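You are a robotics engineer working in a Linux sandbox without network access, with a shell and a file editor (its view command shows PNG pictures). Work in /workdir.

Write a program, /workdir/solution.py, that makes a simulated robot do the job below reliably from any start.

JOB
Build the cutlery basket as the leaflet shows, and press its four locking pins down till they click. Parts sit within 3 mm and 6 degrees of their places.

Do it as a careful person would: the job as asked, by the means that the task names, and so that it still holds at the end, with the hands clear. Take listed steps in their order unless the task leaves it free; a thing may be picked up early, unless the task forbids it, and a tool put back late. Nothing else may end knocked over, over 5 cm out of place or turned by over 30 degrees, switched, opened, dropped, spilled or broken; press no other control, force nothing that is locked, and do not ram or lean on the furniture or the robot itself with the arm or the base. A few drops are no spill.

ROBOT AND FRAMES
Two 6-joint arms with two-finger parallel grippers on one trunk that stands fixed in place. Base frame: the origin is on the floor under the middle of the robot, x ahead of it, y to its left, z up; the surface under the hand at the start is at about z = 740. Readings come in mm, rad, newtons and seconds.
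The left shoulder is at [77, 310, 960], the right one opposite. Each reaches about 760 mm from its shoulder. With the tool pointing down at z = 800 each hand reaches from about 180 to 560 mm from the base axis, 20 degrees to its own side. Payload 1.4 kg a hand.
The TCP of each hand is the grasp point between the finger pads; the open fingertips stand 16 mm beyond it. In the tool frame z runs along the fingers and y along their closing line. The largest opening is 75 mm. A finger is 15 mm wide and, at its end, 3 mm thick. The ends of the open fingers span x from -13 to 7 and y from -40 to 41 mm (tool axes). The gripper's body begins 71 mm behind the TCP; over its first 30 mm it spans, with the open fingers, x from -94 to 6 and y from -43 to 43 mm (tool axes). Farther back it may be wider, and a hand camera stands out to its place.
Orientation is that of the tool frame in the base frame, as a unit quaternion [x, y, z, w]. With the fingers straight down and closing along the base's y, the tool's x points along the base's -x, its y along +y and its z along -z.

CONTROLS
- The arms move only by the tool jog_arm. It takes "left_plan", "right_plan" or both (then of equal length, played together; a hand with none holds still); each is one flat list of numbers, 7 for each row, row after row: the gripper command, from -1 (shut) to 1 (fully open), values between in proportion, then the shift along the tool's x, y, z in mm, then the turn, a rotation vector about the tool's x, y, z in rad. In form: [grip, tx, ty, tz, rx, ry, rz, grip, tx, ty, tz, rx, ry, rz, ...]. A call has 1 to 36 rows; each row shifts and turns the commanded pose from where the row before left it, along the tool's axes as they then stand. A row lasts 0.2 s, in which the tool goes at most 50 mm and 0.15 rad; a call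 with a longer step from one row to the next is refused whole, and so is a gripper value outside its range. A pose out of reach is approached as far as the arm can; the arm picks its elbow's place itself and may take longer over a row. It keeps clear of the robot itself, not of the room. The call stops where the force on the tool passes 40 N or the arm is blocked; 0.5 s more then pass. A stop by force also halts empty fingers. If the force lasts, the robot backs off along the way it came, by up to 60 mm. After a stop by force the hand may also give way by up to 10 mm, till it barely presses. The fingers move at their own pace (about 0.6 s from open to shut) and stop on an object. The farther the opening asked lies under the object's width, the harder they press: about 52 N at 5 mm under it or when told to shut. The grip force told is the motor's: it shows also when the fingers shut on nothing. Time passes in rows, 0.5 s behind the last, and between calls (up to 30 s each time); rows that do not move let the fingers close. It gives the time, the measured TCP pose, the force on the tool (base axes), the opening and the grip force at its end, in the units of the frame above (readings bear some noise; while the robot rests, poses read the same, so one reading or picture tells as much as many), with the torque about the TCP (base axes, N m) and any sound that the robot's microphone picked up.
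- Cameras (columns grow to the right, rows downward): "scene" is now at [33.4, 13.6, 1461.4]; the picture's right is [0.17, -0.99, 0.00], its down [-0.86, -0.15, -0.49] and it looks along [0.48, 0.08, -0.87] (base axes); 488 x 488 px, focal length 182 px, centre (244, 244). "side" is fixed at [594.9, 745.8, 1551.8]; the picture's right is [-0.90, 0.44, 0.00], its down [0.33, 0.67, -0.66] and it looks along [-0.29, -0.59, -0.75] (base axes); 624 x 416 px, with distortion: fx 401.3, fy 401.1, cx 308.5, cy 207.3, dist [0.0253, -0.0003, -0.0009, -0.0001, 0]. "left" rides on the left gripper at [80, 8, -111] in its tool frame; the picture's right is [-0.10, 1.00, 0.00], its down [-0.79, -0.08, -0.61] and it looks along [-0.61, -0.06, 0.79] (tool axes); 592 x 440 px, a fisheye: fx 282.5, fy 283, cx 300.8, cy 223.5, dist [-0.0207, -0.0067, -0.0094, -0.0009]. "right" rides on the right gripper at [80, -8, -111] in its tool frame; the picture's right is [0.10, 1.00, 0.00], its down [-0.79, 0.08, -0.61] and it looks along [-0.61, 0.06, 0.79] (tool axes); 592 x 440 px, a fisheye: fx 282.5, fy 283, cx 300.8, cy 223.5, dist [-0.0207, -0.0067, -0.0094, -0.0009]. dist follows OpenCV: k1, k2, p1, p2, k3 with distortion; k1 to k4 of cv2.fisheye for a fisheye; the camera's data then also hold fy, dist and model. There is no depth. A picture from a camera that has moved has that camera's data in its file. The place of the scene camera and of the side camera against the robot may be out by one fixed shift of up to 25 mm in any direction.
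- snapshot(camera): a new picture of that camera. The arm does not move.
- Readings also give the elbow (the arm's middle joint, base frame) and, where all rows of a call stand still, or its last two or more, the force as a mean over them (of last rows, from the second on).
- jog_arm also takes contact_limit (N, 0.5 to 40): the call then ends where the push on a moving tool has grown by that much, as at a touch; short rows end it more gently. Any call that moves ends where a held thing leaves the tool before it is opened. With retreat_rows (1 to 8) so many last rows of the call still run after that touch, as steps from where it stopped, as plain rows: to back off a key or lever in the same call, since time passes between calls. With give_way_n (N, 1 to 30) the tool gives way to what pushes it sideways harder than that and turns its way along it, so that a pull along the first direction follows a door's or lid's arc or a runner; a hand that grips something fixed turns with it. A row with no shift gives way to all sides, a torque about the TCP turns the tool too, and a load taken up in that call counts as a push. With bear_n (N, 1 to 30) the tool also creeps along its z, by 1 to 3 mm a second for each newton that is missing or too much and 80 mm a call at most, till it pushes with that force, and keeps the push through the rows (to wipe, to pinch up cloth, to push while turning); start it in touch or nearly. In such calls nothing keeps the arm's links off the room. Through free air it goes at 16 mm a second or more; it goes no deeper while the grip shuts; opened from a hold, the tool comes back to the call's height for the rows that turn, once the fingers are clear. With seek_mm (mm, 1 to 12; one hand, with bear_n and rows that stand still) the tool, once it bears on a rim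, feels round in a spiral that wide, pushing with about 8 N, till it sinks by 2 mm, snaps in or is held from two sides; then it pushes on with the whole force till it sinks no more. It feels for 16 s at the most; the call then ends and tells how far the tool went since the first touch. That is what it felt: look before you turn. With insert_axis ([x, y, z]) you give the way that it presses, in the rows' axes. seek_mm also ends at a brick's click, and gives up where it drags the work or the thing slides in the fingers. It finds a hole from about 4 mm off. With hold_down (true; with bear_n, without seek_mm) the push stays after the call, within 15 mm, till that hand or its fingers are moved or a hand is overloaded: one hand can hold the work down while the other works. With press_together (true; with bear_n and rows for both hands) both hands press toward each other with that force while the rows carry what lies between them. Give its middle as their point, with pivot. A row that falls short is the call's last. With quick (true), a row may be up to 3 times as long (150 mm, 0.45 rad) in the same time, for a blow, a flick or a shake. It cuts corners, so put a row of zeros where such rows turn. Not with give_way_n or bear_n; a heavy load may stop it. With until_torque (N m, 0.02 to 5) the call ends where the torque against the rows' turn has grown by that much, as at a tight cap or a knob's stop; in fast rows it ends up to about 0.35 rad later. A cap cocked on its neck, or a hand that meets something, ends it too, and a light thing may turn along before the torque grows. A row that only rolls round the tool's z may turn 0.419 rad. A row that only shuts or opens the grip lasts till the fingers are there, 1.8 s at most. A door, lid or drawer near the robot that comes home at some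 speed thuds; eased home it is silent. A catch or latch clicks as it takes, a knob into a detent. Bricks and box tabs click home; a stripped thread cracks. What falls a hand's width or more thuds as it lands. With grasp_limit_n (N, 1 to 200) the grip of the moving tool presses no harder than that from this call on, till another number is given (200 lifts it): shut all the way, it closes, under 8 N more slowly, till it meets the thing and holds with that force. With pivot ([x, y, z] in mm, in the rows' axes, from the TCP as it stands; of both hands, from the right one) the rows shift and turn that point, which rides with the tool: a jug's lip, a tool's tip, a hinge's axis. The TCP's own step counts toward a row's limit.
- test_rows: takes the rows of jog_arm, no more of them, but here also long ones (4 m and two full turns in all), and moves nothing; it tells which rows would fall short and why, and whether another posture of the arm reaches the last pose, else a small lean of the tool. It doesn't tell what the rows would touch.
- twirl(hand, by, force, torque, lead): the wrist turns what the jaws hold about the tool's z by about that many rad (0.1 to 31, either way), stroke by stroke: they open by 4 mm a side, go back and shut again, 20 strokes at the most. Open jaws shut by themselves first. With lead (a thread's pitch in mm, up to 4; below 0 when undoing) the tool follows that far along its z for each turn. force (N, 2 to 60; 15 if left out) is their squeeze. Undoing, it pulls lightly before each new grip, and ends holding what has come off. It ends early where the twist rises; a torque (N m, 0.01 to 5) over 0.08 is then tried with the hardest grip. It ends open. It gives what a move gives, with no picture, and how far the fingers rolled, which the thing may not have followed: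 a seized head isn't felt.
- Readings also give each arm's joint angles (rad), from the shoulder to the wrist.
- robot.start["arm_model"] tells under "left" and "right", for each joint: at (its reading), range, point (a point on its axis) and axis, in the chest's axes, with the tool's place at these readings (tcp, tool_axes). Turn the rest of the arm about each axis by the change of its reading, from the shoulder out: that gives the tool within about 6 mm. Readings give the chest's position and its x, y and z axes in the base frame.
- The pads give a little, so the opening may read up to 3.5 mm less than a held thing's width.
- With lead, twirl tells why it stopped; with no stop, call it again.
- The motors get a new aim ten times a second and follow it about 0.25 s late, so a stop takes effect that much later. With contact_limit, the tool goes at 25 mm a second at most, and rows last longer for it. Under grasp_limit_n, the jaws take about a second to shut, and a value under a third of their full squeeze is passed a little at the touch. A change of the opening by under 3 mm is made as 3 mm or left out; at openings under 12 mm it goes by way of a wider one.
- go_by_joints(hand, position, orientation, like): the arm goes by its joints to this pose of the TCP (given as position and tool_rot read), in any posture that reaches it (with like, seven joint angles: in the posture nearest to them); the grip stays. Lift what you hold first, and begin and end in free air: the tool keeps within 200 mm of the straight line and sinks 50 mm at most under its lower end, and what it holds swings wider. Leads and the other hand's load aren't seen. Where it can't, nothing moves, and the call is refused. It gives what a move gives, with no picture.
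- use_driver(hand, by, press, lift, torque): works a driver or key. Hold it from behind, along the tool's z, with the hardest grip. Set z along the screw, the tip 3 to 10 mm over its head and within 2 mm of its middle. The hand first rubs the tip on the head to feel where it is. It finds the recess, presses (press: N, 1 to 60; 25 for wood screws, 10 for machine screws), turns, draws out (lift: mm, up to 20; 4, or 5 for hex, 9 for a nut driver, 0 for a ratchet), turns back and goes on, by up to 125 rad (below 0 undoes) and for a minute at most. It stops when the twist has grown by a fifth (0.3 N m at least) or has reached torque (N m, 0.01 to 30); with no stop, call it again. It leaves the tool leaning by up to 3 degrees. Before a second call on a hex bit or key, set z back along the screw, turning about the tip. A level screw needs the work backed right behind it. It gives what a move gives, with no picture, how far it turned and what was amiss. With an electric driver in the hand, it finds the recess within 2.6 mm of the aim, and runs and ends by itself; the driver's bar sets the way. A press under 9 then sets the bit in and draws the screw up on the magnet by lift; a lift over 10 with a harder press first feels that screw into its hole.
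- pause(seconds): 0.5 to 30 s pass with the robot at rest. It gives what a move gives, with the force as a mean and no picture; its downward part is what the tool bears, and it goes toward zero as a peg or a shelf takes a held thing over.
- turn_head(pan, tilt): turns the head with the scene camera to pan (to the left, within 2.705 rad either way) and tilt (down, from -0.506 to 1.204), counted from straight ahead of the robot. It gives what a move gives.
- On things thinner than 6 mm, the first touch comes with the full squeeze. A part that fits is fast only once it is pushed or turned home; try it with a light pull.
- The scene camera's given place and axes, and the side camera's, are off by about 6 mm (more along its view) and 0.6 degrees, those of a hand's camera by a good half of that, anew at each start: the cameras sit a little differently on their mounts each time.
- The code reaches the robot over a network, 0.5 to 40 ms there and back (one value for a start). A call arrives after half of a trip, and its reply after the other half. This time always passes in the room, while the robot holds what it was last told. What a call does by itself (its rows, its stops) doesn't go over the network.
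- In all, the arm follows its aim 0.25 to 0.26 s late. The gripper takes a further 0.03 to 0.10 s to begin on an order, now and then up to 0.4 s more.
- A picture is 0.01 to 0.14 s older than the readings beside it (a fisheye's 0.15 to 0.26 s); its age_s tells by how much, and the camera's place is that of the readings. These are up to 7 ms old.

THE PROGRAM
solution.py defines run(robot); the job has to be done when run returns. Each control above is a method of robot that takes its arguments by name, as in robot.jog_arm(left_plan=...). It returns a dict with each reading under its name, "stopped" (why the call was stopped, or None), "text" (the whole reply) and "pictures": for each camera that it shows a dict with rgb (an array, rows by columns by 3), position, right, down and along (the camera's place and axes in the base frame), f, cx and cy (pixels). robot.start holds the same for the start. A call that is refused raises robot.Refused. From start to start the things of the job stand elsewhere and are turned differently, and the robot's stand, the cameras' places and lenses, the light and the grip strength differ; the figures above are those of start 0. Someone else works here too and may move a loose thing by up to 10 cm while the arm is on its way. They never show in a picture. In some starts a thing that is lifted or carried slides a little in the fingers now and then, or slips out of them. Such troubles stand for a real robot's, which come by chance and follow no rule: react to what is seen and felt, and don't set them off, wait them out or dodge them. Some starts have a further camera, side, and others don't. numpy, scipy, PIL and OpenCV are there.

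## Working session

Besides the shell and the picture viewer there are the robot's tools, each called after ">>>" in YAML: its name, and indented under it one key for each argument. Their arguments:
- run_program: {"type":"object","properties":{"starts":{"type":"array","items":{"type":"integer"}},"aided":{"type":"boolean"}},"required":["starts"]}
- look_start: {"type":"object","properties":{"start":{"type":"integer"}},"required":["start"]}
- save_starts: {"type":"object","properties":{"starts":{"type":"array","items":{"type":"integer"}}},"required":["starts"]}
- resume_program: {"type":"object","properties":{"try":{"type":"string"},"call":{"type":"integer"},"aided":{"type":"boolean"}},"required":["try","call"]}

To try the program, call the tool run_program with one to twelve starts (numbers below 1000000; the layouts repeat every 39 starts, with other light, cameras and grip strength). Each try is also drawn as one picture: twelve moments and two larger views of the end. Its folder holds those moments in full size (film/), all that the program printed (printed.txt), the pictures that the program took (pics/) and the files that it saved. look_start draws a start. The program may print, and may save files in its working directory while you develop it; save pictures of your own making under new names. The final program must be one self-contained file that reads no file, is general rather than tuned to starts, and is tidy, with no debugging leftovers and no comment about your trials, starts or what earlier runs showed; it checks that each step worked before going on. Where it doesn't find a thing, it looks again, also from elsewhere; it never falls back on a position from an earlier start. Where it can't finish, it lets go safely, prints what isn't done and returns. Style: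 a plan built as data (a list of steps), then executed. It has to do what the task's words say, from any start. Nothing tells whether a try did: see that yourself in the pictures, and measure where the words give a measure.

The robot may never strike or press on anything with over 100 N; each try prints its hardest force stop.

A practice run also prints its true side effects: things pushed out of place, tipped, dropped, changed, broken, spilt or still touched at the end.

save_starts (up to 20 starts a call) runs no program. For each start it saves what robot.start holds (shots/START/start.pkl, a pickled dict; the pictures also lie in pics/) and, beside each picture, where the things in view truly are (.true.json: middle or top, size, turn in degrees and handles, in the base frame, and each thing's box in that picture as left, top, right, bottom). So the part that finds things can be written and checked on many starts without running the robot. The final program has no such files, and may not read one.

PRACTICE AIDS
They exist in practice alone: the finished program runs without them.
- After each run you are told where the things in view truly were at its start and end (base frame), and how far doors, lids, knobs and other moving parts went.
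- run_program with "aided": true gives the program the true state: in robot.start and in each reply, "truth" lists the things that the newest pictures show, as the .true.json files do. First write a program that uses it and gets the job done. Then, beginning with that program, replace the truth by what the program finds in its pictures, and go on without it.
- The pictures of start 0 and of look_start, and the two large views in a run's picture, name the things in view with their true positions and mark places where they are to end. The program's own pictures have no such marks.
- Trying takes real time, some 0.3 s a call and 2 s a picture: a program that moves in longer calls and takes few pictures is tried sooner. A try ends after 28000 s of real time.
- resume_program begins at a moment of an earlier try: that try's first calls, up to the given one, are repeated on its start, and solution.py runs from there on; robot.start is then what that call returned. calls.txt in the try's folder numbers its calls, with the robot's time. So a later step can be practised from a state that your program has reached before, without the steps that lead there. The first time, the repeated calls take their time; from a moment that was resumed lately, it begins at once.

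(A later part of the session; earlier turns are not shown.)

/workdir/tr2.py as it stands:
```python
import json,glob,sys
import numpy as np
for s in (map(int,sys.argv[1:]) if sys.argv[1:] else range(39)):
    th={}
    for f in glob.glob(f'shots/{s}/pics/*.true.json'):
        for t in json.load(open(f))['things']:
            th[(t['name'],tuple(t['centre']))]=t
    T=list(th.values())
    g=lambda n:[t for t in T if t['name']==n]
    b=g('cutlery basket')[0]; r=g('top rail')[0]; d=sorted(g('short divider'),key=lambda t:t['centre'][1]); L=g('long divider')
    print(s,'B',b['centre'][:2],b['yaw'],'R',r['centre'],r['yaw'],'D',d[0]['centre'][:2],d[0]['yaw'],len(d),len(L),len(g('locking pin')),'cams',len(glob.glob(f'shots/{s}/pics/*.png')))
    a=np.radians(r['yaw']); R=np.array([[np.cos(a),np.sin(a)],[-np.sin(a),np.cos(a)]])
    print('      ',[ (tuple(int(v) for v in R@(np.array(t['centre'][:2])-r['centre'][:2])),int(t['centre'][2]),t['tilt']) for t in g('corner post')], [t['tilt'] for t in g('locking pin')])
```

```bash
cd /workdir; cat src/e_find.py src/f_arm.py src/g_plan.py
```

```text
# ---------------------------------------------------------------- finding things

CELL = 4.0
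FIELD = np.stack(np.meshgrid(np.arange(60, 900, CELL), np.arange(-740, 700, CELL), [0.0], indexing="ij"), -1)[:, :, 0]


def coloured(view, colour):
    """1 where a picture has the colour, -1 where it hasn't, 0 where it can't tell."""
    top = view.rgb.max(-1)
    if colour == WHITE:
        share = (view.rgb.min(-1) > 0.62 * top) & (top > 0.6 * np.percentile(top[view.free > 0], 97))
    else:
        share = tint(view.rgb, colour) > {BLUE: 0.33, YELLOW: 0.38, RED: 0.45}[colour] * top + 5
    return (2 * cv2.morphologyEx(share.astype(np.float32), cv2.MORPH_CLOSE, np.ones((3, 3))) - 1) * view.free


def footprint(view, colour, heights):
    """A map of the table: where a picture shows the colour at all of these heights."""
    image = coloured(view, colour)
    return np.min([view.sample(image, view.pixels(FIELD + (TABLE + z) * Z)) for z in heights], 0)


def best_places(chart, template, yaws, most=3):
    """Where a template (a function of x and y) fits a map best."""
    span = np.arange(-48, 49) * CELL
    u, v = np.meshgrid(span, span, indexing="ij")
    scores = []
    for yaw in yaws:
        kernel = template(u * np.cos(yaw) + v * np.sin(yaw), v * np.cos(yaw) - u * np.sin(yaw)).astype(np.float32)
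        kernel /= 2 * np.where(kernel > 0, kernel[kernel > 0].sum(), -kernel[kernel < 0].sum())
        scores.append(cv2.filter2D(chart.astype(np.float32), -1, kernel, borderType=cv2.BORDER_CONSTANT))
    scores, places = np.array(scores), []
    for _ in range(most):
        k, i, j = np.unravel_index(scores.argmax(), scores.shape)
        places.append((scores[k, i, j], at(*FIELD[i, j, :2], TABLE, yaws[k])))
        scores[:, norm(FIELD - FIELD[i, j]) < 40] = -1
    return places


def band(half, inner, outer):
    """A template: an oblong's border of some width, with nothing just outside or inside of it."""
    def template(x, y):
        depth = np.minimum(half[0] - abs(x), half[1] - abs(y))
        return np.select([depth < -outer, depth < 0, depth < inner, depth < inner + outer], [0, -1, 1, -1])
    return template


def basket_guesses(view):
    chart, template = footprint(view, BLUE, (6, 35, 66)), band(BASKET_HALF, 110, 24)
    return [place for yaw in (0, 90) for place in best_places(chart, template, (yaw + np.arange(-45, 45, 3)) * DEG, 1)]


def rail_guesses(view):
    chart = footprint(view, BLUE, (TRAY_FLOOR + RAIL_HIGH - 3,))
    places = best_places(chart, band(BASKET_HALF + 1, RAIL_BAR + 2, 14), np.arange(-90, 90, 2) * DEG, 2)
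    return [(score, moved(pose, TRAY_FLOOR * Z)) for score, pose in places]


def divider_guesses(view):
    """The two yellow dividers stand side by side; the guess is for the one next to the tray's middle."""
    def template(x, y):
        off = np.minimum(abs(y), abs(y - CLIP_ROWS[0] + CLIP_ROWS[1]))
        return np.select([(off < 5) & (abs(x) < 130), (off < 35) & (abs(x) < 160) & ((off > 10) | (abs(x) > 138))], [1, -1])
    places = best_places(footprint(view, YELLOW, (30, 52, 74)), template, np.arange(-40, 40, 2) * DEG, 1)
    return [(score, moved(pose, TRAY_FLOOR * Z)) for score, pose in places]


def leaflet_guesses(view):
    """The sheet is brighter than what lies round it."""
    shape, light = SHAPES["leaflet"], np.log(view.rgb.min(-1) + 20)
    places = combos(np.arange(450, 850, 7), np.arange(-350, 250, 14), np.arange(-6, 7, 3) * DEG)
    poses = frame(rot(places[:, 2:] * Z) @ rot(LEAFLET_LEAN * Y), np.insert(places[:, :2], 2, TABLE + 2, axis=1))
    edges = shape.edges[::2]
    inside, outside = (view.pixels(apply(poses, edges[:, :3] + way * edges[:, 9:12])) for way in (-5, 6))
    seen = view.sample(view.free, inside) * view.sample(view.free, outside)
    scores = (seen * np.clip(view.sample(light, inside) - view.sample(light, outside), -0.3, 0.3)).sum(1) / (0.3 * len(edges))
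    return [(scores.max(), poses[scores.argmax()])]


GUESSES = {"basket": basket_guesses, "rail": rail_guesses, "long divider": divider_guesses, "leaflet": leaflet_guesses}


def discover(world, views, thing):
    """Puts a thing where the pictures show it best, and tells whether they do."""
    sigmas = doubts(16, 0.2, 0.0005, 0.05) if thing.kind != "leaflet" else np.array([14, 20, 8, 0.03, 0.02, 0.03])
    guesses = []
    for view in views:
        view.hand.recall(view)
        guesses += [(score, pose, view) for score, pose in GUESSES[thing.kind](view)]
    trials = []
    for score, pose, view in sorted(guesses, key=lambda guess: -guess[0])[:5]:
        view.hand.recall(view)
        world.put(thing, pose, sigmas)
        fit = world.match_thing(view, thing, least=1)
        trials.append((score + fit.support * fit.points / (fit.points + 15), pose, view))
    merit, pose, view = max(trials, key=lambda trial: trial[0])
    world.put(thing, pose, sigmas)
    if merit > 0.75:
        world.see(view, [thing])
    return merit


def fit_alone(views, shape, pose, sigmas, others, rounds=2):
    """Fits a shape to several pictures whose places are known; gives the pose and the fits."""
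    for shrink in np.geomspace(1, 0.5, rounds):
        cov, fits = np.diag((shrink * sigmas) ** 2), []
        for view in views:
            fit = view.fit(shape, pose, cov + EDGE_DOUBT * 9, others)
            if fit.points >= 12 and fit.support > 0.3:
                soften = np.linalg.inv(np.eye(6) + 9 * fit.weight @ EDGE_DOUBT)
                cov = np.linalg.solve(np.eye(6) + cov @ soften @ fit.weight, cov)
                pose = nudged(pose, cov @ soften @ fit.pull)
            fits.append(fit)
    return pose, fits


class Barrels:
    """Where one picture shows two short parallel edges, a post's width apart, with plain grey between."""
    WAYS, LEVEL, GRAIN = 12, TABLE + 25, 2.5

    def __init__(self, view, low, high):
        self.view, self.eye = view, view.pose[:3, 3]
        logs = np.log(cv2.GaussianBlur(view.rgb, (0, 0), 0.8) + 20)
        dx, dy = (cv2.Sobel(logs, cv2.CV_32F, *order, scale=0.125) for order in ((1, 0), (0, 1)))
        xx, xy, yy = dot(dx, dx), dot(dx, dy), dot(dy, dy)
        size = np.sqrt(xx + yy) + 1e-6
        edge = np.clip((size - 0.012) / 0.035, 0, 1) * view.free
        self.field = cv2.GaussianBlur(np.dstack([(xx - yy) / size ** 2 * edge, 2 * xy / size ** 2 * edge, edge]), (0, 0), 0.8)
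        grey = np.clip((0.36 - np.ptp(view.rgb, axis=-1) / (view.rgb.max(-1) + 20)) / 0.1, 0, 1)
        self.plain = grey * np.clip((0.2 - size) / 0.1, 0, 1) * view.free
        self.low = np.array([*low - 30, self.LEVEL])
        grid = np.meshgrid(*(np.arange(a - 30, b + 30, self.GRAIN) for a, b in zip(low, high)), [self.LEVEL])
        points = np.stack(grid, -1)[:, :, 0]
        pixel, axes = view.pixels(points), along(points - self.eye)
        steps = [view.pixels(points + axes[..., :3, k]) - pixel for k in (0, 1)]
        self.seen = view.sample(cv2.erode(view.free, np.ones((15, 15))), pixel)
        self.maps = [self._barrel(pixel, np.cos(a) * steps[0] + np.sin(a) * steps[1], np.cos(a) * steps[1] - np.sin(a) * steps[0])
                     for a in np.arange(self.WAYS) * np.pi / self.WAYS]

    def edge(self, pixel, run):
        """How clearly an edge runs that way at each pixel."""
        x, y = np.moveaxis(unit(run), -1, 0)
        field = self.view.sample(self.field, pixel)
        return np.maximum(2.5 * (field[..., 0] * (y * y - x * x) - field[..., 1] * 2 * x * y) - 1.5 * field[..., 2], 0)

    def _barrel(self, pixel, run, side):
        def pair(*lengths):
            sides = [self.edge(np.array([pixel + sign * POST_RADIUS * side + t * run for t in lengths]), run).mean(0) for sign in (-1, 1)]
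            return np.sqrt(sides[0] * sides[1])
        inside = np.mean([self.view.sample(self.plain, pixel + s * side + t * run) for s, t in combos((-4, 4), (-7, 7))], 0)
        return ((pair(-11, 0, 11) - 0.8 * np.maximum(pair(-50, -40), pair(40, 50))) * inside).astype(np.float32)

    def look_up(self, chart, points):
        way = points - self.eye
        return View.sample(chart, (self.eye + way * ((self.LEVEL - self.eye[2]) / way[..., 2:]) - self.low)[..., :2] / self.GRAIN)

    def for_axes(self, points, axes):
        local = np.einsum("pij,ai->paj", along(points - self.eye)[:, :3, :2], axes)
        ways = np.rint(np.arctan2(local[..., 1], local[..., 0]) / np.pi * self.WAYS).astype(int) % self.WAYS
        return np.take_along_axis(np.stack([self.look_up(chart, points) for chart in self.maps], -1), ways, 1)

    def for_posts(self, centres, axes):
        """How much of a post's outline shows, for each of several poses."""
        sight = unit(self.eye - centres)
        side = unit(np.cross(axes, sight))
        pixel = self.view.pixels(centres)
        run, side, front = (self.view.pixels(centres + way) - pixel for way in (axes, side, np.cross(side, axes)))
        lean = np.sign(dot(run, front))[:, None]
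        body = [self.edge(np.array([pixel + sign * POST_RADIUS * side + t * run for t in (-19, -7, 7, 19)]), run).mean(0) for sign in (-1, 1)]
        spigots = [self.edge(pixel + s * side + t * run, run) for s, t in combos((-7.3, 7.3), (-30, 30))]
        ends = [self.edge(pixel + sign * (34.5 * run + 7 * lean * front), side) for sign in (-1, 1)]
        shoulders = [self.edge(pixel + s * side + sign * (23 * run + 5 * lean * front), side - 1.5 * np.sign(s) * sign * lean * front)
                     for s, sign in combos((-9.6, 9.6), (-1, 1))]
        inside = np.mean([self.view.sample(self.plain, pixel + s * side + t * run) for s, t in combos((-4, 4), (-10, 0, 10))], 0)
        return inside * (0.45 * np.sqrt(body[0] * body[1]) + 0.2 * np.mean(spigots, 0) + 0.2 * np.mean(ends, 0) + 0.15 * np.mean(shoulders, 0))


def peaks(scores, centres, axes, most):
    """The best of some posts, none of which overlap."""
    scores, chosen = scores.copy(), []
    while len(chosen) < most and scores.max(initial=0) > 0.05:
        chosen.append(scores.argmax())
        way = centres - centres[chosen[-1]]
        scores[(norm(way) < 24) & (norm(np.cross(way, axes[chosen[-1]])) < 11)] = 0
    return np.array(chosen, int)


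def post_guesses(views, low, high, others, most=12):
    """Poses at which several pictures agree on a post."""
    charts = [Barrels(view, low, high) for view in views]

    def agreed(values, seen):
        return sum(value * sees for value, sees in zip(values, seen)) / (seen.sum(0) + 0.7)

    points = combos(np.arange(low[0], high[0], 3), np.arange(low[1], high[1], 3), TABLE + np.arange(11, 56, 4))
    seen = np.array([each.look_up(each.seen, points) for each in charts])
    best = np.argsort(-agreed([each.look_up(np.max(each.maps, 0), points) for each in charts], seen))[:9000]
    best = best[others.distance(points[best]) > 7]
    points = points[best]
    seen = (seen[:, best] * [~others.hide(each.eye, points) for each in charts])[..., None]
    axes = np.array([[np.sin(tilt) * np.cos(yaw), np.sin(tilt) * np.sin(yaw), np.cos(tilt)]
                     for tilt in np.arange(0, 91, 15) * DEG
                     for yaw in np.linspace(0, 2 * np.pi, 1 + int(24 * np.sin(tilt)), endpoint=False)])
    scores = agreed([each.for_axes(points, axes) for each in charts], seen)
    above = points[:, 2:] - TABLE - np.maximum(POST_LONG / 2 * axes[:, 2] + 6 * norm(axes[:, :2]), POST_RADIUS)
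    scores[(above < -5) | (above > 22)] = 0
    best = peaks(scores.max(1), points, axes[scores.argmax(1)], 70)
    centres, axes, seen = points[best], axes[scores.argmax(1)[best]], np.repeat(seen[:, best, 0], 60, axis=1)
    dice, rows = np.random.default_rng(0), np.arange(len(best))
    for spread in np.geomspace(1, 0.2, 7):
        shake = spread * dice.normal(size=(7, 60)) * (np.arange(60) > 0)
        tried_axes = unit(axes[:, None] + 0.15 * shake[:3].T)
        tried = centres[:, None] + 1.8 * shake[3:6].T + 7 * shake[6][:, None] * axes[:, None]
        scores = agreed([each.for_posts(tried.reshape(-1, 3), tried_axes.reshape(-1, 3)) for each in charts], seen).reshape(-1, 60)
        centres, axes = tried[rows, scores.argmax(1)], tried_axes[rows, scores.argmax(1)]
    return [(scores[i].max(), along(axes[i], centres[i])) for i in peaks(scores.max(1), centres, axes, most)]


def post_score(views, pose, others):
    """How well the pictures bear out a post at this pose, from 0 to 1."""
    total, count = 0.0, 40
    for view in views:
        fit = view.fit(SHAPES["post"], pose, 4 * EDGE_DOUBT, others)
        total, count = total + fit.points * fit.support, count + fit.points
    return total / count


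def find_posts(views, low, high, others):
    """The loose posts in a part of the table, the likeliest first."""
    found = []
    for _, guess in post_guesses(views, low, high, others):
        near = sorted((view for view in views if view.sample(view.free, view.pixels(guess[:3, 3])) > 0.5),
                      key=lambda view: norm(view.pose[:3, 3] - guess[:3, 3]))[:5]
        pose, _ = fit_alone(near, SHAPES["post"], guess, np.array([1.5, 1.5, 3, 0.08, 0.08, 1e-3]), others)
        found.append((post_score(near, pose, others), pose))
    kept = []
    for score, pose in sorted(found, key=lambda pair: -pair[0]):
        axis = apply(pose, np.outer((-22, 0, 22), Z))
        if Solids([(SHAPES["post"], other) for _, other in kept]).distance(axis).min() > 5:
            kept.append((score, pose))
    return kept


# ---------------------------------------------------------------- moving an arm

STIFFNESS = np.array([80, 80, 80, 10, 10, 10]) * 1000.0
FRICTION = np.array([0.009, 0.021, 0.015, 0.013, 0.012, 0.009])
JOINT_SETS = combos(*[(0, 1)] * 6)
WIDEST = 75.0


def strides(poses):
    """The shift and the turn from each pose to the next."""
    steps = inverse(poses[:-1]) @ poses[1:]
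    return np.hstack([steps[:, :3, 3], rotvec(steps[:, :3, :3])])


class Arm(Hand):
    """The joints are springs with friction, so each one's aim has to lead it."""

    def __init__(self, robot, side, world):
        super().__init__(side, world, robot.start)
        self.robot, self.gap = robot, WIDEST
        self.lags = np.array([-FRICTION, FRICTION])
        self.aim, self.strain = self.joints.copy(), np.zeros(6)
        self.heard = ""

    def take_in(self, reply):
        for hand in self.world.hands:
            hand.read(reply)
        self.heard += reply["text"]
        self.reply = reply

    def reset_aim(self):
        """Makes the commanded pose a known one."""
        pose = forward(self.side, self.joints)
        self.aim, self.strain = self.joints.copy(), np.zeros(6)
        self.take_in(self.robot.go_by_joints(hand=self.side, position=pose[:3, 3].tolist(),
                                             orientation=Rotation.from_matrix(pose[:3, :3]).as_quat().tolist(),
                                             like=np.insert(self.joints, 2, 0).tolist()))

    def play(self, aims, rests=1):
        """Sends joint aims as rows."""
        aims = np.vstack([self.aim, np.clip(aims, JOINT_LOW + 0.01, JOINT_HIGH - 0.01)])
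        steps = strides(forward(self.side, aims))
        parts = np.ceil(np.maximum(norm(steps[:, :3]) / 40, norm(steps[:, 3:]) / 0.12) + 1e-9).astype(int)
        aims = np.vstack([aims[0], *(np.linspace(a, b, n + 1)[1:] for a, b, n in zip(aims, aims[1:], parts)), *[aims[-1]] * rests])
        rows = np.insert(strides(forward(self.side, aims)), 0, 2 * self.gap / WIDEST - 1, axis=1)
        for first in range(0, len(rows), 36):
            self.take_in(self.robot.jog_arm(**{self.side + "_plan": rows[first:first + 36].ravel().tolist()}))
            if self.reply["stopped"]:
                self.aim, self.strain = self.joints.copy(), np.zeros(6)
                raise Trouble(f"the {self.side} arm was stopped: {self.reply['stopped']}")
        self.aim = aims[-1]

    def lead(self):
        return self.aim - self.strain - self.joints

    def lag(self, step):
        return np.where(step > 0, self.lags[1], self.lags[0])

    def glide(self, path, pace=35.0):
        """Follows a path of joint angles, starting and ending gently."""
        path = np.vstack([self.joints, path])
        steps = strides(forward(self.side, path))
        done = np.cumsum([0, *np.maximum(norm(steps[:, :3]), 330 * norm(steps[:, 3:])) + 1e-6])
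        marks = [0.0]
        while marks[-1] < done[-1]:
            marks.append(marks[-1] + min(pace, 5 + marks[-1], 2.5 + 0.45 * (done[-1] - marks[-1])))
        path = np.transpose([np.interp(marks, done, angles) for angles in path.T])
        lead, aims = self.lead(), []
        for step, joints in zip(np.diff(path, axis=0), path[1:]):
            lead = lead + np.clip(abs(step) / 0.001 - 0.3, 0, 1) * (self.lag(step) - lead)
            aims.append(joints + lead)
        self.strain = np.zeros(6)
        self.play(aims)

    def miss(self, goal, points):
        """How far points that ride with the tool are from where the goal pose has them."""
        return apply(goal, points) - apply(self.tool(), points)


# ---------------------------------------------------------------- planning

DOWN = turned(np.pi * Y)
LEAST_MARGIN = 0.07
SIGHT = unit([-0.22, 0, 0.97])


def arm_balls(arm, joints, opening, cargo=()):
    """Centres and radii of balls that cover the gripper, the wrist and the things given with their poses in the tool."""
    balls = np.vstack([gripper_balls(arm.side, opening)] + [
        np.column_stack([apply(pose, shape.balls()[:, :3]), shape.balls()[:, 3]]) for shape, pose in cargo])
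    _, points, hinges = chain(arm.side, joints)
    elbow, wrist, centre = (points[..., i, :] for i in (2, 3, 4))
    links = [centre + 65 * arm.outward * hinges[..., 4, :], *(wrist + share * (elbow - wrist) for share in (0, 0.3, 0.6))]
    return np.concatenate([apply(arm.tool_at(joints), balls[:, :3]), np.stack(links, -2)], -2), np.append(balls[:, 3], [50] * 4)


def clearance(arm, joints, opening, solids, cargo=()):
    """The least gap between the arm and the table, the solids or its own upper arm, for each posture."""
    centres, radii = arm_balls(arm, joints, opening, cargo)
    points = chain(arm.side, joints)[1]
    offsets, upper = centres[..., :-3, :] - points[..., 1:2, :], unit(points[..., 2:3, :] - points[..., 1:2, :])
    own = norm(offsets - np.clip(dot(offsets, upper), 0, UPPER_ARM)[..., None] * upper) - 45 - radii[:-3]
    return np.minimum((np.minimum(solids.distance(centres), centres[..., 2] - TABLE) - radii).min(-1), own.min(-1))


def posture_cost(side, poses):
    """How awkward it is for an arm to reach each pose."""
    joints, margin = solve_joints(side, poses)
    cost = 0.25 / np.maximum(margin, 0.01) + 0.15 * joints[..., 5] ** 2 + 0.8 * (joints[..., 4] - np.pi / 2) ** 2
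    return np.where(margin > 0.02, cost, np.inf)


def cheapest(costs, extra_cost, most=400, batch=20):
    """The index with the least sum of a known cost and one that is dear to work out, and that sum."""
    order = np.argsort(costs, axis=None)[:most]
    best, least = None, np.inf
    for first in range(0, len(order), batch):
        some = order[first:first + batch]
        some = some[costs.flat[some] < least]
        if not len(some):
            break
        sums = costs.flat[some] + extra_cost(np.unravel_index(some, costs.shape))
        if sums.min() < least:
            best, least = np.unravel_index(some[sums.argmin()], costs.shape), sums.min()
    return best, least


def way_to(arm, goal, solids, cargo=(), room=18.0):
    """Joint angles that lead to those of the goal and keep clear of everything."""
    def escapes(joints):
        pose = forward(arm.side, joints)
        inward = unit((sided(arm.side, at(*SHOULDER)) - pose)[:3, 3] * [1, 1, 0])
        poses = [frame(rot(pitch * np.cross(Z, inward)) @ pose[:3, :3], pose[:3, 3] + up * Z + back * inward)
                 for up, back, pitch in combos((0, 45, 100, 170), (-50, 0, 70, 150), (0, 0.4))]
        options, margins = solve_joints(arm.side, np.array(poses))
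        return np.vstack([joints, options[margins > 0.04]])

    def length(a, b):
        return norm((a - b) * [400, 400, 300, 200, 200, 100])

    ends = np.array([arm.joints, goal])
    gaps = clearance(arm, ends, arm.gap, solids, cargo)

    def shortfall(a, b):
        path = np.linspace(a, b, 2 + int(length(a, b) / 22))
        places = forward(arm.side, path)[:, None, :3, 3]
        needed = np.minimum(room, (gaps - 3 + 0.12 * norm(places - forward(arm.side, ends)[:, :3, 3])).min(1))
        return max(0.0, (needed - clearance(arm, path, arm.gap, solids, cargo)).max())

    firsts, lasts = escapes(arm.joints), escapes(goal)
    lengths = length(arm.joints, firsts)[:, None] + length(firsts[:, None], lasts) + length(lasts, goal)
    known, best = {}, (np.inf, None)
    for i, j in zip(*np.unravel_index(np.argsort(lengths, axis=None), lengths.shape)):
        legs = (((i, None), arm.joints, firsts[i]), ((None, j), lasts[j], goal), ((i, j), firsts[i], lasts[j]))
        worst = 0.0
        for key, a, b in legs:
            if worst < best[0] and len(known) < 260:
                known[key] = known[key] if key in known else shortfall(a, b)
            worst = max(worst, known.get(key, np.inf))
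        if worst < best[0]:
            best = worst, np.vstack([np.linspace(a, b, 12)[1:] for _, a, b in (legs[0], legs[2], legs[1])])
        if worst == 0:
            break
    if best[0] > 0.6 * room:
        raise Trouble(f"the {arm.side} arm finds no free way")
    return best[1]


def vantage(arm, target, solids, distance, steepness=90 * DEG, keep_off=None, wish=None):
    """Joint angles at which the hand's camera looks at a place from about this far and this steeply."""
    tilts, headings, rolls, spans = combos(np.arange(0, 76, 12) * DEG, np.arange(0, 360, 24) * DEG,
                                           np.arange(0, 360, 30) * DEG, np.array([0.85, 1, 1.2, 1.45]) * distance).T
    axes = rot(tilts[:, None] * np.stack([np.cos(headings), np.sin(headings), 0 * tilts], -1)) @ rot(rolls[:, None] * Z) @ DOWN[:3, :3]
    sights = axes @ SIGHT
    eyes = target - spans[:, None] * sights
    poses = frame(axes, eyes - axes @ arm.mount[:3, 3])
    costs = (posture_cost(arm.side, poses) + 6 * np.log(spans / distance) ** 2 + 6 * (np.arcsin(-sights[:, 2]) - steepness) ** 2
             + 0.3 * norm(solve_joints(arm.side, poses)[0] - arm.joints) + (wish(sights) if wish else 0))

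    def extra_cost(index):
        joints, margin = arm.joints_for(poses[index])
        gap = clearance(arm, joints, arm.gap, solids)
        if keep_off:
            gap = np.minimum(gap, clearance(arm, joints, arm.gap, keep_off) - 15)
        hidden = [solids.hide(eye, (target + 0.25 * (eye - target))[None])[0] for eye in eyes[index]]
        return np.where((margin > LEAST_MARGIN) & (gap > 28), 3.0 * np.array(hidden), np.inf)

    best, _ = cheapest(costs, extra_cost, 1200)
    return None if best is None else arm.joints_for(poses[best])[0]
```

```bash
cd /workdir; cat dev/build.sh dev/ds.py dev/t11.py dev/fake.py dev/ex5.py dev/ex4.py; cat dev/mont.py
```

```text
#!/bin/bash
cd /workdir; cat src/[a-z]_*.py > dev/sol.py; cp dev/sol.py solution.py; for f in "$@"; do cat $f >> solution.py; done
import sys,glob,pickle,time,json
sys.path.insert(0,'/workdir/dev')
import sol
from sol import *
from mont import mont
np.set_printoptions(precision=2,suppress=True,linewidth=200)
def truth_of(s):
    tr={}
    out=[]
    for f in sorted(glob.glob(f'/workdir/shots/{s}/pics/*.true.json')):
        for t in json.load(open(f))['things']:
            k=(t['name'],tuple(t['centre']))
            if k not in tr: tr[k]=t
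    return list(tr.values())
def tpose(t):
    n=t['name']; c=np.array(t['centre']); y=np.radians(t['yaw'])
    if n=='cutlery basket': return 'basket',at(c[0],c[1],740,y)
    if n=='top rail': return 'rail',at(c[0],c[1],744,y)
    if 'divider' in n and 'tray' not in n: return n,at(c[0],c[1],744,y)
    if 'tray' in n: return n,at(c[0],c[1],740,y+np.pi/2)
    if n=='locking pin': return 'pin',at(c[0],c[1],c[2]-49)
    if n=='corner post': return 'post',at(*c)
    return None,None
def draw(view,w,things=None,scale=1,gamma=.7):
    im=cv2.resize((255*(np.clip(view.rgb[...,::-1],0,255)/255)**gamma).astype('u1'),None,fx=scale,fy=scale,interpolation=cv2.INTER_CUBIC)
    for t in things or w.things:
        px=view.outline(t.shape,t.pose,w.solids([t]),view.free)[0]
        col=(0,255,0) if t.fit and t.fit.used else (255,0,255)
        for p in px: 
            x,y=int((p[0]+.5)*scale),int((p[1]+.5)*scale); im[y:y+1+(scale>1),x:x+1+(scale>1)]=col
    return im
STARTS=[1,2,4,5,6,9,10,12,18,24,28,34]
def load(s):
    L,tr=pickle.load(open(f'/workdir/runs/006_start{s}/log.pkl','rb'))
    st=dict(L[0][3]); st['pictures']={}
    w=World()
    hands={}
    for side in ('right','left'):
        l=[l for l in L if l[1]==side][0]; st=dict(l[3]); st['pictures']=l[2]['pictures']
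        hands[side]=Hand(side,w,st)
    return L[1:],w,hands
def views(s):
    L,_=pickle.load(open(f'/workdir/runs/006_start{s}/log.pkl','rb')); V,T=pickle.load(open('/workdir/dev/views.pkl','rb'))[s]; out=[]
    for l,(p,f) in zip(L[1:],V):
        v=View(l[2]['pictures'][l[1]]); v.pose=p; v.free=np.unpackbits(f).reshape(440,592).astype('f4'); v.side=l[1]; v.raw=l[2]['pictures'][l[1]]['rgb']; out.append(v)
    return out,T
S2=[7,9,14,16,19,20,23,26,30,32,36,37]
def load2(s):
    L,st=pickle.load(open(f'/workdir/runs/012_start{s}/log.pkl','rb')); w=World()
    return L,w,{k:Hand(k,w,st) for k in ('right','left')}
def views2(s):
    L,_=pickle.load(open(f'/workdir/runs/012_start{s}/log.pkl','rb')); V,T=pickle.load(open('/workdir/dev/views2.pkl','rb'))[s]; out=[]
    for l,(p,f) in zip(L,V):
        v=View(l[2]); v.pose=p; v.free=np.unpackbits(f).reshape(440,592).astype('f4'); v.side=l[0]; v.raw=l[2]['rgb']; out.append(v)
    tr=truth_of(s); rail=[tpose(t)[1] for t in tr if t['name']=='top rail'][0]; C=[p for k,p in T if k=='rail'][0]@inverse(rail)
    posts=[(apply(C,t['centre']),t['tilt']) for t in tr if t['name']=='corner post']
    return out,T,posts
from ds import *
OUT={}
for s in S2:
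    L,w,H=load2(s); tr={tpose(t)[0]:tpose(t)[1] for t in truth_of(s)}; o=[]; V=[]
    d=sorted([t for t in truth_of(s) if t['name']=='long divider'],key=lambda t:t['centre'][1])[1]; tr['long divider']=tpose(d)[1]
    t0=time.time()
    for side,r,p,_ in L[:7]:
        H[side].read(r); V.append(w.view_of(H[side],p))
    for k in ('basket','rail','long divider','leaflet'):
        t=w.add(k,at(0,0,0),np.ones(6)); o.append(f"{k[:2]} {discover(w,V,t):.2f}")
        if k=='long divider':
            tray=w.add('divider tray',t.pose@at(0,45,-4),doubts(1.5,.1,.0003,.01),t)
            for y in (-90,0,45,90): w.add('long divider' if y<0 else 'short divider',tray.pose@at(0,y,4),doubts(1.5,.3,.02,.01),t)
        if k=='rail':
            tray=w.add('rail tray',t.pose@at(0,0,-4),doubts(2,.1,.0003,.02),t)
            for x in RACK_HOLES: w.add('pin',tray.pose@at(x,PIN_RACK_Y,8),doubts(.7,.5,.03,.001),tray)
        for v in V: w.see(v,w.things[w.things.index(t):])
    for side,r,p,_ in L[7:]:
        H[side].read(r); V.append(w.view_of(H[side],p)); w.see(V[-1],w.things)
    for k in ('basket','rail','long divider'):
        P=w.of(k)[0].pose; o.append(f"{P[:2,3]-tr[k][:2,3]} {np.degrees(wrap(yaw_of(P)-yaw_of(tr[k]),np.pi)):.1f}")
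    P=w.of('leaflet')[0].pose
    print(s,round(time.time()-t0,1),*o,P[:3,3]-[w.of('rail')[0].place[0],0,0],np.degrees([yaw_of(P),np.arccos(P[2,2])]))
    OUT[s]=([(v.pose,np.packbits(v.free>0)) for v in V],[(t.kind,t.pose) for t in w.things])
    if s==S2[3]: mont([draw(V[i],w) for i in (1,2,5,8,11,12)],3,'/workdir/pics/a.png')
pickle.dump(OUT,open('views2.pkl','wb'))
"""An ideal stand-in for the robot, for planning tests."""
import sys,pickle; sys.path.insert(0,'/workdir/dev')
from sol import *
class Fake:
    def __init__(s,start):
        s.start=pickle.load(open(f'/workdir/shots/{start}/start.pkl','rb')); s.t=0; s.open={'left':75,'right':75}
        s.T={k:forward(k,np.delete(s.start[k+'_joint angles'],2)) for k in s.open}
        from ds import truth_of
        s.start['truth']=truth_of(start)
    def reply(s):
        r={'stopped':None,'text':'','t':round(s.t,1)}
        for k,T in s.T.items(): r.update({k+'_position':T[:3,3].copy(),k+'_joint angles':np.insert(solve_joints(k,T)[0],2,0),k+'_opening':s.open[k]})
        return r
    def go_by_joints(s,**k): return s.reply()
    def snapshot(s,camera): return {'pictures':s.start['pictures']}
    def jog_arm(s,**k):
        for side in s.T:
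            if side+'_plan' in k:
                for r in np.reshape(k[side+'_plan'],(-1,7)):
                    assert norm(r[1:4])<=50 and norm(r[4:])<=.15
                    s.T[side]=nudged(s.T[side],r[1:]); s.open[side]=37.5*(r[0]+1); s.t+=.2
        s.t+=.5; return s.reply()

import pickle,time
np.set_printoptions(precision=1,suppress=True,linewidth=200)
def run(robot):
    w=World(); R=Arm(robot,'right',w); L=Arm(robot,'left',w); LOG=[]
    tr={t['name']:t for t in robot.start['truth']}
    for A in (R,L): A.reset_aim()
    def look(A):
        s=robot.snapshot(camera=A.side); LOG.append((A.side,{k:v for k,v in A.reply.items() if k!='truth'},s['pictures'][A.side],s.get('truth')))
    def solids(A,high,x):
        sh=Shape(DARK); sh.solid((0,-900,700),(1200,900,high))
        lf=Shape(DARK); lf.solid((0,-400,0),(30,400,300))
        o=L if A is R else R
        return Solids([(sh,np.eye(4)),(STAND,np.eye(4)),(lf,at(x,0,740)@turned(Y*LEAFLET_LEAN))]+o.parts())
    def see(A,p,d,high=850,x=530,**k):
        t=time.time(); S=solids(A,high,x); q=vantage(A,np.array([*p,760.]),S,d,**k)
        if q is None: print('no vantage',p); return
        t1=time.time(); path=way_to(A,q,S); t2=time.time(); A.glide(path); A.play([A.aim],2); look(A)
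        print(A.side,p,q,A.camera()[:3,3],round(t1-t,2),round(t2-t1,2),A.reply['t'])
    def park(A,x=530): A.glide(way_to(A,np.array([-.75,0,1.55,1.3,1.57,0]),solids(A,850,x)))
    park(L)
    for p in ((330,-350),(500,-350),(500,-50),(350,-50)): see(R,p,330)
    park(R)
    for p in ((330,300),(500,300),(450,100)): see(L,p,330)
    park(L)
    r=tr['top rail']; T=at(*r['centre'],np.radians(r['yaw']))
    for p in ((-130,-30),(-130,150),(0,150),(30,40),(150,150),(190,50),(150,-50)):
        see(R,apply(T,[*p,0])[:2],270,835,r['centre'][0]+200)
    pickle.dump((LOG,{k:v for k,v in robot.start.items()}),open('log.pkl','wb'))

import pickle
np.set_printoptions(precision=1,suppress=True,linewidth=200)
def pose(p,yaw=0,pitch=0,roll=0):
    return frame((Rotation.from_euler('z',yaw,degrees=True)*Rotation.from_euler('y',-pitch,degrees=True)*Rotation.from_euler('x',roll,degrees=True)).as_matrix()@np.diag([-1.,1,-1]),p)
def goto(A,T):
    q,m=solve_joints(A.side,T); assert m>.03,(m,q)
    A.glide(np.linspace(A.joints,q,20)[1:])
def run(robot):
    w=World(); R=Arm(robot,'right',w); L=Arm(robot,'left',w); rng=np.random.default_rng(1); LOG=[]
    for A in (R,L): A.reset_aim()
    for T,pts in ((pose([400,-200,950],10,5),[[0,0,90.]]),(pose([540,-150,960],20,25),[[30,0,80.]]),(pose([300,-300,950],60,0),[[-130,0,64.],[130,0,64]])):
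        pts=np.array(pts); goto(R,T)
        q0=solve_joints('right',T)[0]; back=solve_joints('right',moved(T,20*Z))[0]-q0; print('back',back*1000)
        least=np.array([.012,.02,.025,.025,.02,.02])
        opts=np.where(abs(back)<least,(2*JOINT_SETS-1)*least,back)
        dev=norm((apply(forward('right',q0+opts),pts)-apply(T,pts)-20*Z)).max(1); back=opts[dev.argmin()]; print('back',back*1000,dev.min())
        for name,prof in (('jump',[0]),('3rows',[.67,.33,0]),('6rows',np.linspace(1,0,7)[1:]),('ease',[.7,.4,.2,.08,0])):
            off=-np.sign(back)*FRICTION; es=[]
            for it in range(7):
                G=moved(T,rng.normal(0,.5,3)); q=solve_joints('right',G)[0]
                a0=q+back+np.sign(back)*FRICTION
                R.play([a0,a0]+[q+back*s+off for s in prof],rests=1)
                es.append(R.miss(G,pts)[0]); off=off+(1 if it==0 else .6)*(q-R.joints); LOG.append((name,q,R.aim,R.joints.copy()))
            print(name,off*1000); print(np.array(es).T)
    pickle.dump(LOG,open('log.pkl','wb'))
    goto(R,pose([300,-300,1020],0,15)); P=[]
    for TL in (pose([420,110,950],-20,5),pose([420,110,950],-110,5),pose([420,110,950],70,5)):
        goto(L,pose([420,110,970],-20,15)); goto(L,TL); tg=apply(TL,[0,0,-110.])
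        for cam,d in (([400,-160,1100],0),([230,-110,1130],0),([480,-130,1210],0)):
            best=None
            for it in range(3000):
                T=pose([0,0,0],rng.uniform(-30,160),rng.uniform(0,90),rng.uniform(-40,40)); T[:3,3]=cam-T[:3,:3]@[80,0,-111]
                q,m=solve_joints('right',T)
                if m<.1 or T[2,3]<930 or T[1,3]>-30: continue
                c=angle_between(tg-cam,T[:3,:3]@[-.1,0,1])+.02*norm(q-R.joints)
                if best is None or c<best[0]: best=c,T
            if best is None: continue
            print(best[0]); goto(R,best[1]); s=robot.snapshot(camera='right'); P.append((R.reply,s['pictures']['right']))
        P.append((R.reply,robot.snapshot(camera='scene')['pictures']['scene']))
        pickle.dump(P,open('hand.pkl','wb'))
        goto(R,pose([300,-300,1020],0,15))
    goto(L,pose([300,400,1000],0,15))
    goto(R,pose([500,-300,1000],0,10)); print(R.reply['right_position'])
    r=robot.jog_arm(right_plan=[1,-30,0,0,0,0,0]*5); print({k:v for k,v in r.items() if k in('stopped','right_position')},r['text'][-500:])
    r=robot.jog_arm(right_plan=[1,30,0,0,0,0,0]*5); print({k:v for k,v in r.items() if k in('stopped','right_position')},r['text'][-500:])
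import cv2,numpy as np,sys
def mont(ims,cols,out,scale=1,labels=None):
    ims=[cv2.imread(i) if isinstance(i,str) else i for i in ims]
    if scale!=1: ims=[cv2.resize(i,None,fx=scale,fy=scale,interpolation=cv2.INTER_CUBIC if scale>1 else cv2.INTER_AREA) for i in ims]
    h=max(i.shape[0] for i in ims); w=max(i.shape[1] for i in ims); rows=(len(ims)+cols-1)//cols
    o=np.zeros((h*rows,w*cols,3),np.uint8)
    for k,i in enumerate(ims):
        if i.ndim==2: i=cv2.cvtColor(i,cv2.COLOR_GRAY2BGR)
        y,x=k//cols*h,k%cols*w
        o[y:y+i.shape[0],x:x+i.shape[1]]=i
        if labels: cv2.putText(o,str(labels[k]),(x+3,y+14),0,0.5,(0,255,255),1)
    cv2.imwrite(out,o)
if __name__=='__main__':
    mont(sys.argv[4:],int(sys.argv[2]),sys.argv[1],float(sys.argv[3]),[a.split('/')[-1][:-4] for a in sys.argv[4:]])
```

View /workdir/start0/pics/000_side.png

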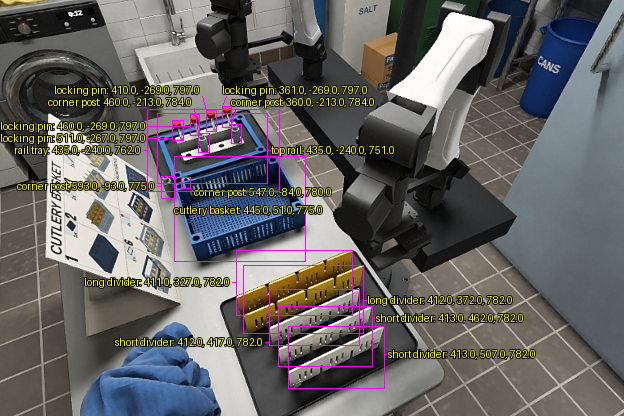

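```bash
cd /workdir; python3 tr2.py $(seq 0 38) | cut -c1-260; ls pics | head -50; ls runs
```

```text
0 B [445.0, 51.0] 177.0 R [435.0, -240.0, 751.0] 0.0 D [412.0, 417.0] -1.0 3 2 4 cams 4
       [((-75, 27), 784, 0), ((112, 156), 780, 36), ((25, 27), 784, 0), ((158, 147), 775, 0)] [2, 2, 2, 2]
1 B [491.0, -43.0] 170.0 R [435.0, -340.0, 751.0] 0.0 D [455.0, 253.0] -3.0 3 2 4 cams 4
       [((-75, 27), 784, 0), ((-25, 27), 784, 0), ((25, 27), 784, 0), ((82, 79), 765, 116)] [2, 2, 2, 2]
2 B [359.0, 27.0] -168.0 R [333.0, -286.0, 751.0] -5.0 D [336.0, 357.0] -1.0 3 2 4 cams 4
       [((-74, 26), 784, 0), ((120, 150), 775, 0), ((24, 27), 784, 0), ((124, 45), 771, 126)] [2, 2, 2, 2]
3 B [537.0, -112.0] 3.0 R [476.0, -398.0, 751.0] -5.0 D [475.0, 231.0] 0.0 3 2 4 cams 4
       [((-74, 26), 784, 0), ((-43, 151), 782, 25), ((25, 27), 784, 0), ((74, 27), 784, 0)] [2, 2, 2, 2]
4 B [386.0, 82.0] -175.0 R [441.0, -246.0, 751.0] 5.0 D [437.0, 369.0] -2.0 3 2 4 cams 4
       [((-74, 26), 784, 0), ((-60, 163), 751, 90), ((160, 174), 751, 90), ((129, 171), 751, 90)] [2, 2, 2, 2]
5 B [358.0, 14.0] -171.0 R [335.0, -290.0, 751.0] 0.0 D [345.0, 322.0] 8.0 3 2 4 cams 4
       [((-75, 27), 784, 0), ((26, 166), 751, 90), ((-28, -77), 764, 114), ((156, 145), 775, 0)] [2, 2, 2, 2]
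6 B [466.0, -46.0] 4.0 R [440.0, -358.0, 751.0] -1.0 D [446.0, 275.0] -4.0 3 2 4 cams 4
       [((-75, 27), 784, 0), ((107, 163), 775, 0), ((200, 118), 766, 52), ((-168, 107), 786, 0)] [2, 2, 2, 2]
7 B [509.0, 66.0] -88.0 R [490.0, -290.0, 751.0] -4.0 D [469.0, 385.0] -3.0 3 2 4 cams 4
       [((-75, 27), 784, 0), ((22, 79), 765, 116), ((78, 170), 751, 90), ((74, 27), 784, 0)] [2, 2, 2, 2]
8 B [351.0, 47.0] 77.0 R [377.0, -273.0, 751.0] -2.0 D [385.0, 411.0] -6.0 3 2 4 cams 4
       [((-74, 26), 784, 0), ((97, 59), 759, 103), ((25, 26), 784, 0), ((75, 27), 784, 0)] [2, 2, 2, 2]
9 B [601.0, -28.0] -96.0 R [535.0, -340.0, 751.0] 0.0 D [523.0, 286.0] -3.0 3 2 4 cams 4
       [((-126, -25), 772, 121), ((-79, 79), 765, 116), ((-117, 96), 769, 90), ((201, 116), 766, 52)] [2, 2, 2, 2]
10 B [472.0, -76.0] -90.0 R [472.0, -399.0, 751.0] 2.0 D [497.0, 252.0] 7.0 3 2 4 cams 4
       [((-75, 26), 784, 0), ((38, 149), 775, 0), ((183, -10), 775, 0), ((-101, 74), 764, 113)] [2, 2, 2, 2]
11 B [532.0, 37.0] -75.0 R [518.0, -285.0, 751.0] 0.0 D [542.0, 355.0] 1.0 3 2 4 cams 4
       [((-75, 26), 784, 0), ((-25, 27), 784, 0), ((-55, 79), 765, 116), ((75, 27), 784, 0)] [2, 2, 2, 2]
12 B [407.0, 78.0] -87.0 R [381.0, -238.0, 751.0] -1.0 D [378.0, 398.0] -1.0 3 2 4 cams 4
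       [((-75, 27), 784, 0), ((-25, 27), 784, 0), ((202, -66), 751, 90), ((202, 131), 763, 59)] [2, 2, 2, 2]
13 B [378.0, 70.0] 176.0 R [335.0, -240.0, 751.0] 0.0 D [323.0, 370.0] -2.0 3 2 4 cams 4
       [((-75, 27), 784, 0), ((-25, 27), 784, 0), ((18, 144), 775, 0), ((85, 168), 751, 90)] [2, 2, 2, 2]
14 B [387.0, -67.0] 3.0 R [378.0, -395.0, 751.0] 6.0 D [369.0, 249.0] 2.0 3 2 4 cams 4
       [((-74, 26), 784, 0), ((2, 152), 751, 90), ((25, 27), 784, 0), ((203, 97), 763, 60)] [2, 2, 2, 2]
15 B [493.0, 15.0] -1.0 R [486.0, -279.0, 751.0] 0.0 D [496.0, 381.0] -9.0 3 2 4 cams 4
       [((-75, 26), 784, 0), ((-25, 27), 784, 0), ((25, 27), 784, 0), ((201, 117), 766, 54)] [2, 2, 2, 2]
16 B [484.0, -115.0] 157.0 R [494.0, -476.0, 751.0] 3.0 D [508.0, 211.0] 1.0 3 2 4 cams 4
       [((-74, 26), 784, 0), ((-64, 171), 751, 90), ((-23, 180), 775, 0), ((75, 26), 784, 0)] [2, 2, 2, 2]
17 B [405.0, -125.0] -90.0 R [381.0, -446.0, 751.0] 4.0 D [372.0, 169.0] 1.0 3 2 4 cams 4
       [((-74, 26), 784, 0), ((-25, 26), 784, 0), ((131, 153), 782, 21), ((75, 27), 784, 0)] [2, 2, 2, 2]
18 B [565.0, -124.0] 87.0 R [491.0, -468.0, 751.0] 9.0 D [492.0, 210.0] 3.0 3 2 4 cams 4
       [((-74, 27), 784, 0), ((205, 41), 759, 68), ((206, 118), 751, 90), ((75, 26), 784, 0)] [2, 2, 2, 2]
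19 B [387.0, 89.0] -174.0 R [318.0, -266.0, 751.0] 2.0 D [328.0, 403.0] 1.0 3 2 4 cams 4
       [((-76, 25), 784, 0), ((183, 92), 775, 0), ((195, 31), 775, 0), ((138, 183), 775, 0)] [2, 3, 2, 0]
20 B [404.0, -81.0] -95.0 R [323.0, -386.0, 751.0] -2.0 D [353.0, 267.0] 4.0 3 2 4 cams 4
       [((-75, 26), 784, 0), ((-25, 27), 784, 0), ((213, 6), 751, 90), ((182, 101), 775, 0)] [3, 2, 2, 2]
21 B [467.0, -112.0] 169.0 R [433.0, -447.0, 751.0] 1.0 D [450.0, 219.0] 3.0 3 2 4 cams 4
       [((-74, 27), 784, 0), ((43, 148), 775, 0), ((25, 26), 784, 0), ((94, 149), 775, 0)] [2, 2, 2, 2]
22 B [438.0, -66.0] 16.0 R [435.0, -390.0, 751.0] 0.0 D [424.0, 284.0] 1.0 3 2 4 cams 4
       [((-75, 27), 784, 0), ((-25, 27), 784, 0), ((2, 171), 751, 90), ((81, 171), 751, 90)] [2, 2, 2, 2]
23 B [510.0, -54.0] -76.0 R [540.0, -401.0, 751.0] 3.0 D [561.0, 267.0] 1.0 3 2 4 cams 4
       [((-74, 26), 784, 0), ((-24, 26), 784, 0), ((131, 147), 775, 0), ((129, 21), 769, 90)] [2, 2, 2, 2]
24 B [464.0, -16.0] 95.0 R [435.0, -340.0, 751.0] 0.0 D [443.0, 331.0] -1.0 3 2 4 cams 4
       [((-169, 36), 786, 0), ((-39, 155), 781, 28), ((25, 27), 784, 0), ((206, 15), 751, 90)] [2, 2, 2, 2]
25 B [464.0, -55.0] 18.0 R [473.0, -402.0, 751.0] 4.0 D [469.0, 258.0] -1.0 3 2 4 cams 4
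       [((-74, 27), 784, 0), ((-24, 26), 784, 0), ((99, 170), 751, 90), ((-19, 169), 751, 90)] [2, 2, 2, 2]
26 B [536.0, 44.0] -89.0 R [535.0, -290.0, 751.0] 0.0 D [547.0, 359.0] -7.0 3 2 4 cams 4
       [((-75, 27), 784, 0), ((-25, 27), 784, 0), ((40, 165), 768, 48), ((-10, 144), 775, 0)] [2, 2, 2, 2]
27 B [462.0, 34.0] 7.0 R [491.0, -293.0, 751.0] 10.0 D [495.0, 363.0] -1.0 3 2 4 cams 4
       [((-75, 25), 784, 0), ((-40, 146), 775, 0), ((24, 27), 784, 0), ((74, 27), 784, 0)] [2, 2, 2, 2]
28 B [509.0, -43.0] -84.0 R [492.0, -360.0, 751.0] -4.0 D [489.0, 320.0] -12.0 3 2 4 cams 4
       [((-74, 26), 784, 0), ((-176, 174), 751, 90), ((169, -55), 786, 0), ((75, 26), 784, 0)] [2, 2, 2, 2]
29 B [391.0, 108.0] 173.0 R [321.0, -292.0, 751.0] 0.0 D [359.0, 389.0] -1.0 3 2 4 cams 4
       [((-75, 27), 784, 0), ((101, 173), 751, 90), ((136, 133), 786, 0), ((207, 17), 751, 90)] [2, 2, 2, 2]
30 B [530.0, 90.0] -84.0 R [497.0, -236.0, 751.0] 2.0 D [488.0, 424.0] 5.0 3 2 4 cams 4
       [((-75, 26), 784, 0), ((-65, 170), 751, 90), ((84, 160), 776, 41), ((74, 26), 784, 0)] [2, 2, 2, 2]
31 B [357.0, -19.0] 91.0 R [388.0, -344.0, 751.0] 1.0 D [397.0, 312.0] -7.0 3 2 4 cams 4
       [((-74, 26), 784, 0), ((-24, 26), 784, 0), ((-19, 78), 765, 116), ((195, -18), 751, 90)] [2, 2, 2, 2]
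32 B [388.0, 33.0] 92.0 R [426.0, -294.0, 751.0] 5.0 D [442.0, 357.0] 6.0 3 2 4 cams 4
       [((-74, 26), 784, 0), ((-86, 149), 775, 0), ((205, 59), 758, 71), ((204, 11), 758, 71)] [2, 2, 2, 2]
33 B [395.0, -1.0] -87.0 R [383.0, -327.0, 751.0] -10.0 D [387.0, 352.0] -7.0 3 2 4 cams 4
       [((-75, 27), 784, 0), ((-26, 26), 784, 0), ((24, 27), 784, 0), ((183, 49), 775, 0)] [2, 2, 2, 2]
34 B [491.0, -58.0] -93.0 R [493.0, -379.0, 751.0] 1.0 D [482.0, 256.0] -5.0 3 2 4 cams 4
       [((-74, 26), 784, 0), ((-126, 118), 755, 90), ((25, 27), 784, 0), ((204, 74), 759, 67)] [2, 2, 2, 2]
35 B [572.0, -105.0] 87.0 R [470.0, -430.0, 751.0] -3.0 D [490.0, 214.0] 1.0 3 2 4 cams 4
       [((-75, 27), 784, 0), ((-25, 26), 784, 0), ((24, 27), 784, 0), ((183, 24), 775, 0)] [0, 2, 0, 2]
36 B [361.0, -1.0] -16.0 R [367.0, -335.0, 751.0] 2.0 D [393.0, 295.0] -1.0 3 2 4 cams 4
       [((-75, 27), 784, 0), ((-47, 170), 751, 90), ((44, 163), 751, 90), ((19, 79), 765, 115)] [2, 2, 2, 2]
37 B [498.0, -62.0] -82.0 R [485.0, -390.0, 751.0] 0.0 D [489.0, 259.0] -6.0 3 2 4 cams 4
       [((-75, 27), 784, 0), ((-92, 60), 759, 101), ((175, 142), 775, 0), ((71, 157), 751, 90)] [2, 2, 2, 2]
38 B [386.0, -84.0] -76.0 R [373.0, -431.0, 751.0] 0.0 D [402.0, 269.0] 5.0 3 2 4 cams 4
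       [((-75, 27), 784, 0), ((-25, 27), 784, 0), ((25, 27), 784, 0), ((75, 26), 784, 0)] [3, 0, 2, 0]
a.png
b.png
scene.png
side0.png
side1.png
003_start0
005_start0
006_start1
006_start10
006_start12
006_start18
006_start2
006_start24
006_start28
006_start34
006_start4
006_start5
006_start6
006_start9
007_start0
008_start0
009_start0
010_start0
011_start0
012_start14
012_start16
012_start19
012_start20
012_start23
012_start26
012_start30
012_start32
012_start36
012_start37
012_start7
012_start9
```

```bash
cd /workdir; ls runs/005_start0/pics runs/007_start0/pics runs/008_start0/pics runs/003_start0/pics | head -120
```

```text
runs/003_start0/pics:
000_left.json
000_left.png
000_right.json
000_right.png
000_scene.json
000_scene.png
000_side.json
000_side.png
002_right.json
002_right.png
009_right.json
009_right.png
011_right.json
011_right.png
013_right.json
013_right.png
015_right.json
015_right.png
017_right.json
017_right.png
020_right.json
020_right.png
022_right.json
022_right.png
024_right.json
024_right.png
027_right.json
027_right.png
029_right.json
029_right.png
031_right.json
031_right.png
034_right.json
034_right.png
037_left.json
037_left.png
040_left.json
040_left.png
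042_left.json
042_left.png
045_left.json
045_left.png
047_left.json
047_left.png

runs/005_start0/pics:
000_left.json
000_left.png
000_right.json
000_right.png
000_scene.json
000_scene.png
000_side.json
000_side.png
004_right.json
004_right.png
007_right.json
007_right.png
011_right.json
011_right.png
014_right.json
014_right.png
018_right.json
018_right.png
021_right.json
021_right.png
025_right.json
025_right.png
029_right.json
029_right.png
032_right.json
032_right.png
036_right.json
036_right.png
039_right.json
039_right.png
043_right.json
043_right.png
046_right.json
046_right.png
050_right.json
050_right.png
053_right.json
053_right.png
057_right.json
057_right.png
061_right.json
061_right.png
064_right.json
064_right.png
068_right.json
068_right.png
071_right.json
071_right.png

runs/007_start0/pics:
000_left.json
000_left.png
000_right.json
000_right.png
000_scene.json
000_scene.png
000_side.json
000_side.png
084_right.json
084_right.png
099_right.json
099_right.png

runs/008_start0/pics:
000_left.json
000_left.png
000_right.json
000_right.png
000_scene.json
000_scene.png
000_side.json
000_side.png
```

```bash
cd /workdir; python3 dev/mont.py pics/a.png 4 0.7 runs/005_start0/pics/0{04,07,11,14,18,21,25,29,32,36,39,43,46,50,53,57}_right.png
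```

```text
(no output)
```

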